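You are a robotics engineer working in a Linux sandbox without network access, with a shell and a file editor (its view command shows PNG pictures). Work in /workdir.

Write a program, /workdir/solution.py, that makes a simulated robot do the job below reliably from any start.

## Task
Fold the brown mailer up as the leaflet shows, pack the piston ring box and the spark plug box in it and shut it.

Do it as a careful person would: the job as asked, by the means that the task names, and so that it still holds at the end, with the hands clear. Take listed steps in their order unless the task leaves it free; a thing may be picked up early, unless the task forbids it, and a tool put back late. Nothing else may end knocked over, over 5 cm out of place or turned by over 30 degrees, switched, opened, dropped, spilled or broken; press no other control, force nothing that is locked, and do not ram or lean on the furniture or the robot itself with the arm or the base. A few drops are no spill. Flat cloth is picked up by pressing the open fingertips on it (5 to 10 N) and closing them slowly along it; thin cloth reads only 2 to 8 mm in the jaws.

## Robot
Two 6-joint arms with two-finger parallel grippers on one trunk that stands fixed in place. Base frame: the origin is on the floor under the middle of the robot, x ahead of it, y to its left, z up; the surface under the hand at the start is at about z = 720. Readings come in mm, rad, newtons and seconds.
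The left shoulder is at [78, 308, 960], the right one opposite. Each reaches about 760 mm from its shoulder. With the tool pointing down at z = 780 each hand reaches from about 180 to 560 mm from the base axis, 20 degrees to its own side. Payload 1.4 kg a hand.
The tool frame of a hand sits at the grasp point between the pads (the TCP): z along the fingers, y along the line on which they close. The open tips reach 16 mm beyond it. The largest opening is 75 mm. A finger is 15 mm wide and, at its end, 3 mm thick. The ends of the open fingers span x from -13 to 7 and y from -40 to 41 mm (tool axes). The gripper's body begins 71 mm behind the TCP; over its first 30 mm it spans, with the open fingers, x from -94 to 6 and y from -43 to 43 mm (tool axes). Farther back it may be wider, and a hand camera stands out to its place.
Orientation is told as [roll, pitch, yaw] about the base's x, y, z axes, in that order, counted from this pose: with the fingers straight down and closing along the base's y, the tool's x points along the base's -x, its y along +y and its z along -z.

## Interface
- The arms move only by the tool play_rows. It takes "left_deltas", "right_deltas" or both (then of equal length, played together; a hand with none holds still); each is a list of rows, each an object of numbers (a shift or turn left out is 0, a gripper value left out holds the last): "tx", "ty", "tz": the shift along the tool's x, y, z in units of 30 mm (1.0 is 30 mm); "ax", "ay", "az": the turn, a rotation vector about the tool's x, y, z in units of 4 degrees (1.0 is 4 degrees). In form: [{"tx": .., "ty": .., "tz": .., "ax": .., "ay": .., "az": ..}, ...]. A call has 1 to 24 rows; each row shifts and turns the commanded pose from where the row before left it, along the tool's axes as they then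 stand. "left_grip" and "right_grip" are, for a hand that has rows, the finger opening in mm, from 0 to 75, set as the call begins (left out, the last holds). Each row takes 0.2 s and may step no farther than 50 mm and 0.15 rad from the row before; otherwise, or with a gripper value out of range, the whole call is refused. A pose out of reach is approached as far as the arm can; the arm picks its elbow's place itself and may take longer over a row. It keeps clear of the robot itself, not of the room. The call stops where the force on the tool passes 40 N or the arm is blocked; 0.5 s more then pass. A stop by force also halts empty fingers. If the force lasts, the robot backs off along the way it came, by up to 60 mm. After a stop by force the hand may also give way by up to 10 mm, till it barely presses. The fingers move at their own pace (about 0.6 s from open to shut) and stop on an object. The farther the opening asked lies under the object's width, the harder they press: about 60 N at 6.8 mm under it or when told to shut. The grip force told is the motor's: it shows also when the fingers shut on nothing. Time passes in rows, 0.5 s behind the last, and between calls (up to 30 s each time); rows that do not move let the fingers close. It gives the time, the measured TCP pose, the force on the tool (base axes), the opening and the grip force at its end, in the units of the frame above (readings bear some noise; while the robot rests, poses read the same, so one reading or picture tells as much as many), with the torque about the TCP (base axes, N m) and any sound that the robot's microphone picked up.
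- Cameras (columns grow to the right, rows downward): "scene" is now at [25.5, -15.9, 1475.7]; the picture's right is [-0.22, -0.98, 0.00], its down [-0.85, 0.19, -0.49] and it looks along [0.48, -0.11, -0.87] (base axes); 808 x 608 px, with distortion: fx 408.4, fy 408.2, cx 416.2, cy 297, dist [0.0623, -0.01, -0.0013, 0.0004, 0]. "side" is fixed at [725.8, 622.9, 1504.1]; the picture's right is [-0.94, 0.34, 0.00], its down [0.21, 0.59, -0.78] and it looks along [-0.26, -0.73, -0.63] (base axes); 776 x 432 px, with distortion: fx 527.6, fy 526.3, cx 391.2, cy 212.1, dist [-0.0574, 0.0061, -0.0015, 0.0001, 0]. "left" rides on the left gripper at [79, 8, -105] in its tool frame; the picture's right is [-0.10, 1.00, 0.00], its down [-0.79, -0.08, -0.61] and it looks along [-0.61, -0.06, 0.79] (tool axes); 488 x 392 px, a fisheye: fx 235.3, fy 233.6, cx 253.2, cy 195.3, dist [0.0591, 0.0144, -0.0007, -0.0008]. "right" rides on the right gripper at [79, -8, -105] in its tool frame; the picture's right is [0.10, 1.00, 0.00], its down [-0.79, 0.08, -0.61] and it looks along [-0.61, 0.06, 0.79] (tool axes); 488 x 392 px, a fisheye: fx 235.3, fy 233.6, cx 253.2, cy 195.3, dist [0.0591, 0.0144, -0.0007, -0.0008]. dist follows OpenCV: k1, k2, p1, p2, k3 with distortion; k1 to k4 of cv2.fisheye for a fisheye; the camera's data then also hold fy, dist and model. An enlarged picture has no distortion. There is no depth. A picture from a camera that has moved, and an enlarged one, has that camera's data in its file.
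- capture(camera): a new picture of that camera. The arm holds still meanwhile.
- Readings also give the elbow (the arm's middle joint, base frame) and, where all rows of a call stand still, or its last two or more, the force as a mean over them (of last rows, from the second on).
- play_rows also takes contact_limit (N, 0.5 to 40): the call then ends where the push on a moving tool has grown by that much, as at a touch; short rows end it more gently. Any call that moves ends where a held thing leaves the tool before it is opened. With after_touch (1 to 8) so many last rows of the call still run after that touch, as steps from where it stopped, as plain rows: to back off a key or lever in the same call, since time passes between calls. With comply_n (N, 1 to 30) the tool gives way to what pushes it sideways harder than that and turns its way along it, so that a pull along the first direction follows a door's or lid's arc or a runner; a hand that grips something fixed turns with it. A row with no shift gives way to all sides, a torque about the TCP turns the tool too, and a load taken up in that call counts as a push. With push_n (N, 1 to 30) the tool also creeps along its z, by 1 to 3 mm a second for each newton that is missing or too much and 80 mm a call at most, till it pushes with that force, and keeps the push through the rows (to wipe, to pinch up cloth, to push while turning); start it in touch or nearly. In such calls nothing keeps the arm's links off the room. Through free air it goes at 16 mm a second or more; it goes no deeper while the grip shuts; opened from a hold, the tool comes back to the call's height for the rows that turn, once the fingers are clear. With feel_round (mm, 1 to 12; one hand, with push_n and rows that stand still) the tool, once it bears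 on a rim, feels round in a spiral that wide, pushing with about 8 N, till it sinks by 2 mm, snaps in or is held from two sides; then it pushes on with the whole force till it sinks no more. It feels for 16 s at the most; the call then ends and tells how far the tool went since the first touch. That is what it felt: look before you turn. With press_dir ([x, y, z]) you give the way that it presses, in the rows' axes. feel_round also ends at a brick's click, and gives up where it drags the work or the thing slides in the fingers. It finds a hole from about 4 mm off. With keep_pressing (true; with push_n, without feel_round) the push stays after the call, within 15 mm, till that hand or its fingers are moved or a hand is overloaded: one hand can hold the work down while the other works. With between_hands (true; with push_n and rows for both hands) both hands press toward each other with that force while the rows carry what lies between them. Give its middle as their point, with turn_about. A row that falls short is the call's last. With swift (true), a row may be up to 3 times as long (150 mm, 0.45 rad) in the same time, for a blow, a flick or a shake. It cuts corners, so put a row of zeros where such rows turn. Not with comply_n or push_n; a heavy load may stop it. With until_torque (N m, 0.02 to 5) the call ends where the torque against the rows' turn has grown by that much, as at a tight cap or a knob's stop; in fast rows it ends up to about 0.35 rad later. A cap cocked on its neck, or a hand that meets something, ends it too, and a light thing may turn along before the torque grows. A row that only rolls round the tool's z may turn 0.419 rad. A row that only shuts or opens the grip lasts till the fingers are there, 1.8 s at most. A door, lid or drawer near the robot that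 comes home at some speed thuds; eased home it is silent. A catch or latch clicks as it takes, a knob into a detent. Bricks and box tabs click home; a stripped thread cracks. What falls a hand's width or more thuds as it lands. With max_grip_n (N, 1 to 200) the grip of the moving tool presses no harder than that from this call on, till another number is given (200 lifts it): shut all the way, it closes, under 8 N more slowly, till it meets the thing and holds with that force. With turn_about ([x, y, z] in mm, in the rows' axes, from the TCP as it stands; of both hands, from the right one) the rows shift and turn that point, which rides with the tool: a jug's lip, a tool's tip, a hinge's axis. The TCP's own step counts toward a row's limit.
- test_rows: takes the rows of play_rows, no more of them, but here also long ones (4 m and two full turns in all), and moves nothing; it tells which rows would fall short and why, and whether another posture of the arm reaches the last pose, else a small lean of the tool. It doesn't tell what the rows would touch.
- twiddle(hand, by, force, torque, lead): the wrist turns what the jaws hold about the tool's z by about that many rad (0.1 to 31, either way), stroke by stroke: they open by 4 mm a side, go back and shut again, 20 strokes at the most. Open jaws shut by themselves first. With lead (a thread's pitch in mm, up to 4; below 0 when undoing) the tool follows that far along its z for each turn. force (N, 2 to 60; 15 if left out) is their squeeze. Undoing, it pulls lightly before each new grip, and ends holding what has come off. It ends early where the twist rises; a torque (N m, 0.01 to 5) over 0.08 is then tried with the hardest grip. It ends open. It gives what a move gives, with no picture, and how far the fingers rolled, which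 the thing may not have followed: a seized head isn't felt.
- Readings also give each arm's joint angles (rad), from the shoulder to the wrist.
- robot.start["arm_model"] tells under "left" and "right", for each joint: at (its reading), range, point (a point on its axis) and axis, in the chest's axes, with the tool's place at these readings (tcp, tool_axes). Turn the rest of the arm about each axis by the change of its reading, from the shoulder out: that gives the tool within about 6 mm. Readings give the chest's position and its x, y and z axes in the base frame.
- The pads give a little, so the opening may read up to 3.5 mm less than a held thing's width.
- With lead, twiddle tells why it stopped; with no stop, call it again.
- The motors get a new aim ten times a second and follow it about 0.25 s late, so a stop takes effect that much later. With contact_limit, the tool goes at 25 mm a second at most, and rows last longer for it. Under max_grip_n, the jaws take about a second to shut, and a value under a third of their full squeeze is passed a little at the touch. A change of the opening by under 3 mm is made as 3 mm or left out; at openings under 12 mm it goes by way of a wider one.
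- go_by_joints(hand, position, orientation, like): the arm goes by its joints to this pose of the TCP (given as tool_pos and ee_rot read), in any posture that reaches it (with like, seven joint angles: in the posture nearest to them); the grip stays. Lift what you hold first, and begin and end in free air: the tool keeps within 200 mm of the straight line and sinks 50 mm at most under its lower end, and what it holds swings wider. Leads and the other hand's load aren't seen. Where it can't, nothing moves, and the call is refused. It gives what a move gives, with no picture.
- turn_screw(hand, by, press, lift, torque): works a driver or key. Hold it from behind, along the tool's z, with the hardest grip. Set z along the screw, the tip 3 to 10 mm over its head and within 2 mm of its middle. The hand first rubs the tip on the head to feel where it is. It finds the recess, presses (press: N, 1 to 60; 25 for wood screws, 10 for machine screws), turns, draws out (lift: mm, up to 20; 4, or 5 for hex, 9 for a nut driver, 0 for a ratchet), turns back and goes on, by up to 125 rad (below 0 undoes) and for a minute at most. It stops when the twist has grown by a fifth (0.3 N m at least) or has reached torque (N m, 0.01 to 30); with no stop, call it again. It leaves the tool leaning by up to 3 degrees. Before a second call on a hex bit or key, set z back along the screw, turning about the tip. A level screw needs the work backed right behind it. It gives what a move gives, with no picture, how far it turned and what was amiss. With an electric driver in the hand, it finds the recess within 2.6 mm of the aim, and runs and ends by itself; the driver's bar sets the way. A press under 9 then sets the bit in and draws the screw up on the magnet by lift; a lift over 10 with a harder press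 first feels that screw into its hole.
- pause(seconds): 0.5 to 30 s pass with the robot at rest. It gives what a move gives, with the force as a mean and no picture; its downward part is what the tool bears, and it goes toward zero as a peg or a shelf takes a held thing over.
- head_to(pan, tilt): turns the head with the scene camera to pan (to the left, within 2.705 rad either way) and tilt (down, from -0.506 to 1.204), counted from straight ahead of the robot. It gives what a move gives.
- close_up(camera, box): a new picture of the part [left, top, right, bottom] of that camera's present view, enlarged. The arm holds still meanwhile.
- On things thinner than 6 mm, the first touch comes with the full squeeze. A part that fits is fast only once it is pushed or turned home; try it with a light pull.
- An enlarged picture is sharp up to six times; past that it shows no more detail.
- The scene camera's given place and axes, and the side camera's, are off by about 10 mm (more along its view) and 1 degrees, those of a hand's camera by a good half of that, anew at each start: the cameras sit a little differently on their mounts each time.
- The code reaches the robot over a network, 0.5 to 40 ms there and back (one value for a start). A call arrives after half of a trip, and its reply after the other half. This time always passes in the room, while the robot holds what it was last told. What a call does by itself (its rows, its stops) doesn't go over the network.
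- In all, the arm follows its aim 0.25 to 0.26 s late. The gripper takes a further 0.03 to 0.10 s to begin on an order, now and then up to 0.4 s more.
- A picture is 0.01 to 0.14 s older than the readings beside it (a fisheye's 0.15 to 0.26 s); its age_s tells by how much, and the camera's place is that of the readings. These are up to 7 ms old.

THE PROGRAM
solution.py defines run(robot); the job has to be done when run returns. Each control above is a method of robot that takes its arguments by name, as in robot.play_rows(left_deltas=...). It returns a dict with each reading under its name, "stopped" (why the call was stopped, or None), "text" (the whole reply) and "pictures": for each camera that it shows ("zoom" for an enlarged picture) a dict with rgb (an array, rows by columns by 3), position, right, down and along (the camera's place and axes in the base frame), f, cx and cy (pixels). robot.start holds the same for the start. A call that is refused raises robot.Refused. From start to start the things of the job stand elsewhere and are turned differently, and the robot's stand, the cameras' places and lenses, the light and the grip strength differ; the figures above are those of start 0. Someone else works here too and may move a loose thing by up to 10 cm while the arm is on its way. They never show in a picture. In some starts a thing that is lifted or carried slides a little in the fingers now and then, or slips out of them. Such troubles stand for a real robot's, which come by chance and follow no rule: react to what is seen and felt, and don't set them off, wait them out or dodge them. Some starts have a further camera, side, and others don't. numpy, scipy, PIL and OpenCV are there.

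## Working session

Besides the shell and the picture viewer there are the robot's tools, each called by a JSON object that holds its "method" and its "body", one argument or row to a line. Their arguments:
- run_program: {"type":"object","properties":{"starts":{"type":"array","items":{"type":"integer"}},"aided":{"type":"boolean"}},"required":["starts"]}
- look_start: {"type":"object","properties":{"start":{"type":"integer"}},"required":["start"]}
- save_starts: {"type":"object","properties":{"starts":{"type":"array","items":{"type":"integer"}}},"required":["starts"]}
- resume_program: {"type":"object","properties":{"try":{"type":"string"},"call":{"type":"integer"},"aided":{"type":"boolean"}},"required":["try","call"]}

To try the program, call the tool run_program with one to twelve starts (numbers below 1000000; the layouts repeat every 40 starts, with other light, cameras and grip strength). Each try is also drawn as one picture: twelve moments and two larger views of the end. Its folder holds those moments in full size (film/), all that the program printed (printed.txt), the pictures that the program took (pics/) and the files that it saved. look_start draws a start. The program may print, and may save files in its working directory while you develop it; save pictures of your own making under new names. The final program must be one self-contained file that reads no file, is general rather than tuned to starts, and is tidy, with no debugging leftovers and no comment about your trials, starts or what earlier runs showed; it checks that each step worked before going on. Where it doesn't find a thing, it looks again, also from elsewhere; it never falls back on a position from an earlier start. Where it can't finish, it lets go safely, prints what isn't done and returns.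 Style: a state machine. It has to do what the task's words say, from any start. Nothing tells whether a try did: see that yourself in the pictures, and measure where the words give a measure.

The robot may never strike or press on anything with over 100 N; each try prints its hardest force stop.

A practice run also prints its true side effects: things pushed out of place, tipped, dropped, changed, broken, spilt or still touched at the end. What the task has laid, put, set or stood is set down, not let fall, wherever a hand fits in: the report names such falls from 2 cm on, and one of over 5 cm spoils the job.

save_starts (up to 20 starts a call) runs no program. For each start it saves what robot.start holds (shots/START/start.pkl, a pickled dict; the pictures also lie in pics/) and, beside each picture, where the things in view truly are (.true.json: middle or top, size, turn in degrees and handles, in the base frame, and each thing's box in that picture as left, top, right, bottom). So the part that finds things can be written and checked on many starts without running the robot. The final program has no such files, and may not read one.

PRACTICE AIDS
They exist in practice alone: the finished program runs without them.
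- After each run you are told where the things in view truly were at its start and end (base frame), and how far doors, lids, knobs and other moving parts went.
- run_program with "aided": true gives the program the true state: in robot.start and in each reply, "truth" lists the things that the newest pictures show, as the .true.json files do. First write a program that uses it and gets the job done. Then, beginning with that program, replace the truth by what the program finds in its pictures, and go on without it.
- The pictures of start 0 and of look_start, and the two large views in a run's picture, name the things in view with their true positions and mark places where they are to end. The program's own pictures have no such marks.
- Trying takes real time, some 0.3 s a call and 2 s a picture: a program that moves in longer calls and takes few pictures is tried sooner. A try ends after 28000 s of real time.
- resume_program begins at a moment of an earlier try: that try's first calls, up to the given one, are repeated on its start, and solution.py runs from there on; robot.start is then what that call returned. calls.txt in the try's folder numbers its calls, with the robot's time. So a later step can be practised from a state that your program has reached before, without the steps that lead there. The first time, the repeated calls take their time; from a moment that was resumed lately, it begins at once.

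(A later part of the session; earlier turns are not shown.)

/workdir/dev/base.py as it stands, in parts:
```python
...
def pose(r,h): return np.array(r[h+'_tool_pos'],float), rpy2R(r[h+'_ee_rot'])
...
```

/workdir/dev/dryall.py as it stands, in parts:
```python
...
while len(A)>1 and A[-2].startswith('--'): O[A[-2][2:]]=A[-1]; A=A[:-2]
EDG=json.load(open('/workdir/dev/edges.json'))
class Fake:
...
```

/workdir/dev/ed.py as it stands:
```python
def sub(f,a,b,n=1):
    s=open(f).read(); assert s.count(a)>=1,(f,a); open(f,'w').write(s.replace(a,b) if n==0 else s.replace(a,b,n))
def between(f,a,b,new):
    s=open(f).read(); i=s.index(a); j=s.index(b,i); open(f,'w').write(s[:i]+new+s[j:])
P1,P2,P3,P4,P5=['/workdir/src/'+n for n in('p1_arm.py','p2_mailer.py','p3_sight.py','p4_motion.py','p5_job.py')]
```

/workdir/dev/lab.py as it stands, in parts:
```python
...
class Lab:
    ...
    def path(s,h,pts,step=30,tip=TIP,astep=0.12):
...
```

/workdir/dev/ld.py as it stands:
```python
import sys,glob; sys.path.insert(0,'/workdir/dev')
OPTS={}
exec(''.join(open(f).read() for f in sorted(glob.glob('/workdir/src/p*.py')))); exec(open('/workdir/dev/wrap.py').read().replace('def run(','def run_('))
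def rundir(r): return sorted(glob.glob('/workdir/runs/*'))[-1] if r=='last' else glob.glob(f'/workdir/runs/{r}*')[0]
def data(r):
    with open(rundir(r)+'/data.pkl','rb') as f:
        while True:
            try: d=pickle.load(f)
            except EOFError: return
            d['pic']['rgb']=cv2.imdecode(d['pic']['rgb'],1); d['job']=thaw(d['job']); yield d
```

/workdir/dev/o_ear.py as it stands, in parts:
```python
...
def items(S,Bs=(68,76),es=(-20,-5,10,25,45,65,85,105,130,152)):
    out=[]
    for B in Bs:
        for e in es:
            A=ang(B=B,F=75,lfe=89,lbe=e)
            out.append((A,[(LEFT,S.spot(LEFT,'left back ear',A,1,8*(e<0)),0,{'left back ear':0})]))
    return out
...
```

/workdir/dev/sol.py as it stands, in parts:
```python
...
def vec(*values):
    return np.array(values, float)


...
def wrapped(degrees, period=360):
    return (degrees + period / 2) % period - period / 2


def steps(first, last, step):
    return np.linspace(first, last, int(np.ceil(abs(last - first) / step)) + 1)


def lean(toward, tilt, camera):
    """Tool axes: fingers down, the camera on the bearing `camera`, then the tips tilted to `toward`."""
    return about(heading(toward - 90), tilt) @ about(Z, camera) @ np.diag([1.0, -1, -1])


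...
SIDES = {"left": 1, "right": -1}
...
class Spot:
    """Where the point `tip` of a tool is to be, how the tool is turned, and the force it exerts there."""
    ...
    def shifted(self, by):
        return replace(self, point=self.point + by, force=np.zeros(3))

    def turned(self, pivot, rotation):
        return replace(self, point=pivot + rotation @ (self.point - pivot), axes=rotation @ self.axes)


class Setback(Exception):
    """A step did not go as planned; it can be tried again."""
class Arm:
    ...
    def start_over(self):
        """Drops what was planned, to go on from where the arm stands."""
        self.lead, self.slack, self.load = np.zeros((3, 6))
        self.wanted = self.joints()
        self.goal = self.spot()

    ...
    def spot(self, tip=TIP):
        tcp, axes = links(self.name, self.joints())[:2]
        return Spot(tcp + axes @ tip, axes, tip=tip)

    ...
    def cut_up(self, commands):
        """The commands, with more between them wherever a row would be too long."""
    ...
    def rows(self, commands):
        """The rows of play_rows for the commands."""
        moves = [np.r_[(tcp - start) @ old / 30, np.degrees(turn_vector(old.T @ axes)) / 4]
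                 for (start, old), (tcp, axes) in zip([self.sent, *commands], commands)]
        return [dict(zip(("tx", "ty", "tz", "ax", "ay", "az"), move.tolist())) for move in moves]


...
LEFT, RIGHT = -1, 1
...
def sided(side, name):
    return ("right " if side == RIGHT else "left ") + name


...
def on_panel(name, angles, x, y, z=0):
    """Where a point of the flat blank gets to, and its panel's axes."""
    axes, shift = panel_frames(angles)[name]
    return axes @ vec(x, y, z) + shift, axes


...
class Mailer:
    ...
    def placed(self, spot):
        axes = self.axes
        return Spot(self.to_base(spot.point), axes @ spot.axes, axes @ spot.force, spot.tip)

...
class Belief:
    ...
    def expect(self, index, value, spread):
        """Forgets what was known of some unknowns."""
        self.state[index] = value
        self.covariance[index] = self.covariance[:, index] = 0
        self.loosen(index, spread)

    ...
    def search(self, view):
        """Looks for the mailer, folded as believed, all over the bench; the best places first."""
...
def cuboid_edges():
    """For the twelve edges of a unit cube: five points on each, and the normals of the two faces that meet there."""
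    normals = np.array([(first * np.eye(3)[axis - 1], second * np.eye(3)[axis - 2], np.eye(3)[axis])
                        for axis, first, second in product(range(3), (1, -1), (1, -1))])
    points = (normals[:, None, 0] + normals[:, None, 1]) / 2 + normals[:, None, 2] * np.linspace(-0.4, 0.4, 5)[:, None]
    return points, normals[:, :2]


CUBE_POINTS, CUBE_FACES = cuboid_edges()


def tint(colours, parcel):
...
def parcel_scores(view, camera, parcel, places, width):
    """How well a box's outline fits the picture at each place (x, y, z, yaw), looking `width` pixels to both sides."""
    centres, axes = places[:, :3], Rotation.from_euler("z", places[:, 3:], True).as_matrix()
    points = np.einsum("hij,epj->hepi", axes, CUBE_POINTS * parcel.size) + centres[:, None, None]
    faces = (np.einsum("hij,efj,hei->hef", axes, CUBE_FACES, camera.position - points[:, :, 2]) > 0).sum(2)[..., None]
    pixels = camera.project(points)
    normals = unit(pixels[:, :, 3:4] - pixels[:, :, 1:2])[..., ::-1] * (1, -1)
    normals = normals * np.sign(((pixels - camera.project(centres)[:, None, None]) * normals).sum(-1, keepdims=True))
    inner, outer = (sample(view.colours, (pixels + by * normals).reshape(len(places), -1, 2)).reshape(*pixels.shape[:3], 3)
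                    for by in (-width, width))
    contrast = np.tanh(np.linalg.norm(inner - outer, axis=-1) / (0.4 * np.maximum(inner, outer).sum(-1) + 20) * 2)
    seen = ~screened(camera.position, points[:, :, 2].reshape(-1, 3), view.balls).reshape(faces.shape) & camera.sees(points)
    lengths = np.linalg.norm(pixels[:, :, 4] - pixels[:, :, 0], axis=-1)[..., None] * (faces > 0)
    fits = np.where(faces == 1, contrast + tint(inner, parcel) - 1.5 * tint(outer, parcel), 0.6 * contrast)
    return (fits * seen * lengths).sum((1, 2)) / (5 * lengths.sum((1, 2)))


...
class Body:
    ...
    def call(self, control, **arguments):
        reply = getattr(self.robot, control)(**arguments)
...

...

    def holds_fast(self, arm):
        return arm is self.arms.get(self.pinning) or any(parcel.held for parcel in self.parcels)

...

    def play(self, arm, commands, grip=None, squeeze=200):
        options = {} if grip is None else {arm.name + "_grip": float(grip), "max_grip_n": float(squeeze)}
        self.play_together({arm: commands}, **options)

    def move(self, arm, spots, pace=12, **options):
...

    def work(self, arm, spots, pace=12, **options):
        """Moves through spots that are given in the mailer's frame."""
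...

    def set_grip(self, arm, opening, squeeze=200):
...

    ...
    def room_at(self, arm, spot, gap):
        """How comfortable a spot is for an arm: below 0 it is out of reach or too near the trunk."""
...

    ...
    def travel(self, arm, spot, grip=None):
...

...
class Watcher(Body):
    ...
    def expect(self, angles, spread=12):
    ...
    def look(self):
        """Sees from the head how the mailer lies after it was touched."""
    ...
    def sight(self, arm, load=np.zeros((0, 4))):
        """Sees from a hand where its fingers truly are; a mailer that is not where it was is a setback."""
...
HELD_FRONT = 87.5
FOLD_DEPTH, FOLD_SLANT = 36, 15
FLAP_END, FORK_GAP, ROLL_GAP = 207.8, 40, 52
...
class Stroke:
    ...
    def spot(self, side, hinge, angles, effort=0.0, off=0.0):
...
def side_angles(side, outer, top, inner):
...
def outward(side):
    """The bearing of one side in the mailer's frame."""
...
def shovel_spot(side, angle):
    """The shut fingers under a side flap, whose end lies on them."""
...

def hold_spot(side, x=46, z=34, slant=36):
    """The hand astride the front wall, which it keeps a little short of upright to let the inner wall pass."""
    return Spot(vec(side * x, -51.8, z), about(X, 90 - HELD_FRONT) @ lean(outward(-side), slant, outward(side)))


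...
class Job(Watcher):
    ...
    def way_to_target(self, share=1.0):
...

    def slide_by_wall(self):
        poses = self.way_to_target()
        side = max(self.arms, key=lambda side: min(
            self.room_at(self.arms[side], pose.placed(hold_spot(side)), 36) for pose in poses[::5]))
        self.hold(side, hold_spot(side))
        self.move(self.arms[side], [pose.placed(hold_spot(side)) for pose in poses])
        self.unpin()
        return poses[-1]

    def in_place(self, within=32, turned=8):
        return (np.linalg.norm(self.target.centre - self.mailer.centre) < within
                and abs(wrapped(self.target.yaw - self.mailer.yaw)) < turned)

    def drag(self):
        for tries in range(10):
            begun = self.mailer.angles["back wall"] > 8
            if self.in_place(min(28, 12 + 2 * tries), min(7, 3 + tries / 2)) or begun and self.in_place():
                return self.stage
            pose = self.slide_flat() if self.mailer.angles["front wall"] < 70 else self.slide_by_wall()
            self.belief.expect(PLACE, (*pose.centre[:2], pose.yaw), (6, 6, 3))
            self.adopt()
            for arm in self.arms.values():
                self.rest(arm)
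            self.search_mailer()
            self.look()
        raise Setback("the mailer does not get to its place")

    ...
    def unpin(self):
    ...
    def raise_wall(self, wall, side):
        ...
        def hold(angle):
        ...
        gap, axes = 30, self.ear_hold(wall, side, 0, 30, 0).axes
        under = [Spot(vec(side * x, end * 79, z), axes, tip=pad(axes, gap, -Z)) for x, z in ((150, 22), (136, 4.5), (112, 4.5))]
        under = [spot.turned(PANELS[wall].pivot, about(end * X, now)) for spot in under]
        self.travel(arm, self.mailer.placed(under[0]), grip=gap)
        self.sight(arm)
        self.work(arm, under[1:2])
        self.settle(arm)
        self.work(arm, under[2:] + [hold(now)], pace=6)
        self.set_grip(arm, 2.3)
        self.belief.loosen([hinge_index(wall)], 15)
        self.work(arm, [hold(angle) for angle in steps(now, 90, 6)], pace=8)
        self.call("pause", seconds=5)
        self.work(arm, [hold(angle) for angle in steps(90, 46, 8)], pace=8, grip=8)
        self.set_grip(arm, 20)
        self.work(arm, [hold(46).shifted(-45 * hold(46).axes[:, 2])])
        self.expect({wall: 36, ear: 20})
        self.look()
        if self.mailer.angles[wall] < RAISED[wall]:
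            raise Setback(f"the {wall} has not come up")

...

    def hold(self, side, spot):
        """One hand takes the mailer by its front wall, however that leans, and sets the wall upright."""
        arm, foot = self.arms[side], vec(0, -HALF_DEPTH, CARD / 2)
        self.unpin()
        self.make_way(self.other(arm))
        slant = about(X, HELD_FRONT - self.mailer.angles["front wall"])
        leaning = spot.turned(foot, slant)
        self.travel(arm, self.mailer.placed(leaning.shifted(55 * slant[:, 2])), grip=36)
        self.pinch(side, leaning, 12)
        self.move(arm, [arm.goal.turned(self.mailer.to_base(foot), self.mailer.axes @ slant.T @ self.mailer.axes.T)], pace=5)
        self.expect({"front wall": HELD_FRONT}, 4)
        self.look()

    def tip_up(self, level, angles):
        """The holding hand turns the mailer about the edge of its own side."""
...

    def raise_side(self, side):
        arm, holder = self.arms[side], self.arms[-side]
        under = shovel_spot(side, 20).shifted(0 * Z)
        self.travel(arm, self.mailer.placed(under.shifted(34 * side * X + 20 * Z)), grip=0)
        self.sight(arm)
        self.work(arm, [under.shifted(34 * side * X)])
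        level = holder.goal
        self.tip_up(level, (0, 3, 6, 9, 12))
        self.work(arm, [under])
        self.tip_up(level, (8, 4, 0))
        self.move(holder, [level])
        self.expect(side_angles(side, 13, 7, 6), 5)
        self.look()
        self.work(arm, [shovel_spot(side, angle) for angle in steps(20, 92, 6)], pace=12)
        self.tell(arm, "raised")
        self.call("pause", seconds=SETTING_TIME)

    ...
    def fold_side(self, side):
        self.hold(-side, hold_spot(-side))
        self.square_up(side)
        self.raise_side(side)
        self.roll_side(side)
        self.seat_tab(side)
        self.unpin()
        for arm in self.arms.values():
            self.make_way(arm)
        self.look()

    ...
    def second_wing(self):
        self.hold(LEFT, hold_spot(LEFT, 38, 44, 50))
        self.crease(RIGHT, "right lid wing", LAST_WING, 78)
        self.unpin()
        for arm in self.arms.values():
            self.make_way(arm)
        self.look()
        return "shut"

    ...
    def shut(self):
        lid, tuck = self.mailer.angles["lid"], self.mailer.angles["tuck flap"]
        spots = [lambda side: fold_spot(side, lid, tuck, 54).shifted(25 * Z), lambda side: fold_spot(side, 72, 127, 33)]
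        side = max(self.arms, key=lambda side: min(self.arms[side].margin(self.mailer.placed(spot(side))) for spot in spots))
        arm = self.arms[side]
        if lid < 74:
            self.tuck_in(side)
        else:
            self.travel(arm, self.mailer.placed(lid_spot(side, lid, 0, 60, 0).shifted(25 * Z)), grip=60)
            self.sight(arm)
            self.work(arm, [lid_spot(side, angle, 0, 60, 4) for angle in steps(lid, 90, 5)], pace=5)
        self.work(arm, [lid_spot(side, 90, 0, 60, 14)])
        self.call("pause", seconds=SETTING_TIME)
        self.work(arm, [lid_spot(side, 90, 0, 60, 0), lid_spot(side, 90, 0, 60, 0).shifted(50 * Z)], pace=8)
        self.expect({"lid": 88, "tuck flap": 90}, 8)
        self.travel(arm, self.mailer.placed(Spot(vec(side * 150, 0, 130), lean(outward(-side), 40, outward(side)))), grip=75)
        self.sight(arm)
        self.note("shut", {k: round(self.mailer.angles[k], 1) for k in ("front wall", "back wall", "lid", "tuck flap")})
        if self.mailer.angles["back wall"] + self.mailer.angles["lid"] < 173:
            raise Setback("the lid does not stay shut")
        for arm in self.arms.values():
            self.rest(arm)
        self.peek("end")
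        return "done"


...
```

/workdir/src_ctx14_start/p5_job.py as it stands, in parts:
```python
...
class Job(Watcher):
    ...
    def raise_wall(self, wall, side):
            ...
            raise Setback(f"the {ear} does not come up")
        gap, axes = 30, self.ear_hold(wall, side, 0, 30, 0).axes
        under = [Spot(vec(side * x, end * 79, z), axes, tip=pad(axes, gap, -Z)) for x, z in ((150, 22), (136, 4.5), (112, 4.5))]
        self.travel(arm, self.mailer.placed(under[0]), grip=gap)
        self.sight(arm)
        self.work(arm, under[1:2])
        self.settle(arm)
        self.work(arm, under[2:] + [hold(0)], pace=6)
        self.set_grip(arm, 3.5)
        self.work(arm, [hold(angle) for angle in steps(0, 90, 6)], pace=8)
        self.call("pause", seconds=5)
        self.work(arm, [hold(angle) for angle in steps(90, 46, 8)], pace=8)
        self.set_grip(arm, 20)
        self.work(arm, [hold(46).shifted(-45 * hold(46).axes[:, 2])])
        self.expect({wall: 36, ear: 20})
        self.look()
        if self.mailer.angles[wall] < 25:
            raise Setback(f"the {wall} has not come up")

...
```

```bash
cd /workdir
cat > /tmp/e2.py <<'EOF'
import sys; sys.path.insert(0,'/workdir/dev')
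from ed import *
between(P4,"    def holds_fast(self, arm):","    def play(self",'''    def after_stop(self, moving, reason):
        """A stop takes the load off both arms; it is harmless where card has merely left loose fingers."""
        holder = self.arms.get(self.pinning)
        for arm in self.arms.values():
            arm.sent = arm.reading
        if "left the tool" not in reason or holder in moving or any(parcel.held for parcel in self.parcels):
            raise Setback(reason)
        if holder:
            goal = holder.goal
            holder.start_over()
            self.move(holder, [goal])

    def after_short_row(self, arm, reason, opening):
        """A row that falls short is harmless where the wrist has merely relaxed as the fingers opened."""
        if not (opening and "by 0.0 mm" in reason):
            arm.sent = arm.reading
            raise Setback(reason)
        arm.sent = arm.sent[0], arm.reading[1]

    def play_together(self, commands, **options):
        """Plays the commands of one arm or both, and goes on where a call ends early for a harmless reason."""
        for _ in range(15):
            commands = {arm: arm.cut_up(poses or [arm.sent]) for arm, poses in commands.items()}
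            count = min(24, max(map(len, commands.values())))
            played = {arm: (poses + poses[-1:] * count)[:count] for arm, poses in commands.items()}
            reply = self.call("play_rows", **{arm.name + "_deltas": arm.rows(poses) for arm, poses in played.items()}, **options)
            short = re.search(r"(left|right) hand out of reach.*", reply["text"])
            hitch = reply["stopped"] or short and short[0]
            row = int(re.search(r"row (\\d+)|$", hitch or "")[1] or count)
            for arm, poses in played.items():
                arm.sent = poses[row - 1]
            if reply["stopped"]:
                self.after_stop(played, hitch)
            elif short:
                self.after_short_row(self.arms[SIDES[short[1]] * LEFT], hitch, bool(options))
            else:
                options = {}
            commands = {arm: poses[min(row, count - bool(hitch)):] for arm, poses in commands.items()}
            if not any(commands.values()):
                return
        raise Setback("the arm is stopped again and again")

''')
# raise_wall back to the loose slot
sub(P5,"self.set_grip(arm, 2.3)","self.set_grip(arm, 3.5)")
sub(P5,"steps(90, 46, 8)], pace=8, grip=8)","steps(90, 46, 8)], pace=8)")
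# shut
sub(P5,"FOLD_DEPTH, FOLD_SLANT = 36, 15","FOLD_DEPTH, FOLD_SLANT = 36, 24")
sub(P5,"""        self.expect({"lid": 88, "tuck flap": 90}, 8)
        self.travel(arm, self.mailer.placed(Spot(vec(side * 150, 0, 130), lean(outward(-side), 40, outward(side)))), grip=75)
        self.sight(arm)
""","""        self.expect({"lid": 88, "tuck flap": 90}, 3)
        self.travel(arm, self.mailer.placed(Spot(vec(side * 150, 0, 130), lean(outward(-side), 40, outward(side)))), grip=75)
        self.look()
        self.expect({"lid": 86}, 10)
        self.sight(arm)
""")
sub(P5,"""        return (np.linalg.norm(self.target.centre - self.mailer.centre) < within
                and abs(wrapped(self.target.yaw - self.mailer.yaw)) < turned)
""","""        \"\"\"Whether the mailer lies where the work is planned; once its lid is coming down it stays where it is.\"\"\"
        return self.mailer.angles["lid"] > 40 or (np.linalg.norm(self.target.centre - self.mailer.centre) < within
                                                  and abs(wrapped(self.target.yaw - self.mailer.yaw)) < turned)
""")
sub(P5,"def in_place(self, within=32, turned=8):","def in_place(self, within=36, turned=10):")
sub(P5,"or begun and self.in_place():","or begun and self.in_place(30 + tries / 2, 8 + tries / 5):")
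sub(P5,"""def hold_spot(side, x=46, z=34, slant=36):
    \"\"\"The hand astride the front wall, which it keeps a little short of upright to let the inner wall pass.\"\"\"
""","""def hold_spot(side, angles):
    \"\"\"The hand astride the front wall, which it keeps a little short of upright to let the inner wall pass.

    Once the tuck flap is folded forward the hand leans more, to stay under it.
    \"\"\"
    x, z, slant = (46, 34, 36) if angles["tuck flap"] < 30 else (38, 44, 50)
""")
between(P5,"    def slide_by_wall(self):","        self.unpin()\n        return poses[-1]",'''    def slide_by_wall(self):
        poses = self.way_to_target()
        paths = {side: [pose.placed(hold_spot(side, self.mailer.angles)) for pose in poses] for side in self.arms}
        side = max(paths, key=lambda side: min(self.room_at(self.arms[side], spot, 36) for spot in paths[side][::5]))
        self.hold(side)
        self.move(self.arms[side], paths[side])
''')
sub(P5,"    def hold(self, side, spot):","    def hold(self, side):")
sub(P5,"leaning = spot.turned(foot, slant)","leaning = hold_spot(side, self.mailer.angles).turned(foot, slant)")
sub(P5,"self.hold(-side, hold_spot(-side))","self.hold(-side)")
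sub(P5,"self.hold(LEFT, hold_spot(LEFT, 38, 44, 50))","self.hold(LEFT)")
# shovel check
between(P5,"    def raise_side(self, side):","        self.work(arm, [shovel_spot(side, angle)",'''    def get_under(self, side, tilt):
        """The holding hand tips the mailer up till the other gets under a side flap; says whether the flap lies on it."""
        arm, holder, flap = self.arms[side], self.arms[-side], sided(side, "inner wall")
        under, level = shovel_spot(side, 20).shifted(0 * Z), holder.goal
        self.travel(arm, self.mailer.placed(under.shifted(34 * side * X + 20 * Z)), grip=0)
        self.sight(arm)
        self.work(arm, [under.shifted(34 * side * X)])
        self.tip_up(level, steps(0, tilt, 3))
        self.work(arm, [under])
        self.tip_up(level, steps(tilt, 0, 4)[1:])
        self.move(holder, [level])
        self.expect(side_angles(side, 13, 7, 6), 5)
        self.look()
        return on_panel(flap, self.mailer.angles, side * FLAP_END, 0)[0][2] > 20

    def raise_side(self, side):
        arm = self.arms[side]
        if not any(self.get_under(side, tilt) for tilt in (13, 18, 23)):
            raise Setback(f"the {arm.name} flap does not come up")
''')
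# boxes
sub(P3,"for by in (-width, width))","for by in (BLEED - width, BLEED + width))")
sub(P3,"CUBE_POINTS, CUBE_FACES = cuboid_edges()\n","CUBE_POINTS, CUBE_FACES = cuboid_edges()\nBLEED = 0.8         # pixels by which a box's colour spreads beyond its outline\n")
EOF
python3 /tmp/e2.py; cd dev; sed -i '/^pickle.dump/d' t_inhand.py; python3 t_inhand.py 079_start{0,7,9,12,13,16,27,29} 078_start{2,3,6,14,20} 2>&1 | sed 's/nofit.*fit err//; s/cam.*//' | sort -k3,3 | awk '{printf "%s; ", substr($0,index($0,$3))}'
```

```text
pisto  [-1.8 -0.6  1. ] 0.76 ; pisto  [-1.1 -0.6 -1.1] 0.96 ; pisto  [ 1.2  0.6 -0.2] 0.85 ; pisto  [-0.6  0.9 -0.7] 0.8 ; pisto  [-0.6  1.1  0.4] 0.72 ; pisto  [ 1.3  0.9 -0.4] 0.87 ; pisto  [ 1.9  0.7 -1.8] 0.95 ; pisto  [ -5.4 -10.2   5.2] 0.69 ; pisto  [-0.4 -1.4  0.8] 0.8 ; pisto  [-1.4  0.1  1.7] 0.74 ; pisto  [-0.7  0.1 -0.3] 0.79 ; pisto  [-1.7 -2.6  1.8] 0.71 ; pisto  [-3.7 -8.   4.7] 0.72 ; spark  [ 1.4 -1.5  1.2] 0.8 ; spark  [-1.7 -5.3  1.2] 1.0 ; spark  [ 1.7 -1.4  1. ] 0.87 ; spark  [ 0.7 -0.5  0.1] 0.85 ; spark  [ 2.1 -2.6  1.7] 0.88 ; spark  [-1.3 -3.7  2.1] 0.68 ; spark  [-0.7 -4.2  2. ] 0.99 ; spark  [ 1.7 -3.2  1.4] 0.72 ; spark  [ 0.6 -2.7  1.9] 0.75 ; spark  [ 0.1 -2.8  1.2] 0.85 ; spark  [ 1.4 -2.7  1.7] 0.82 ; 
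```

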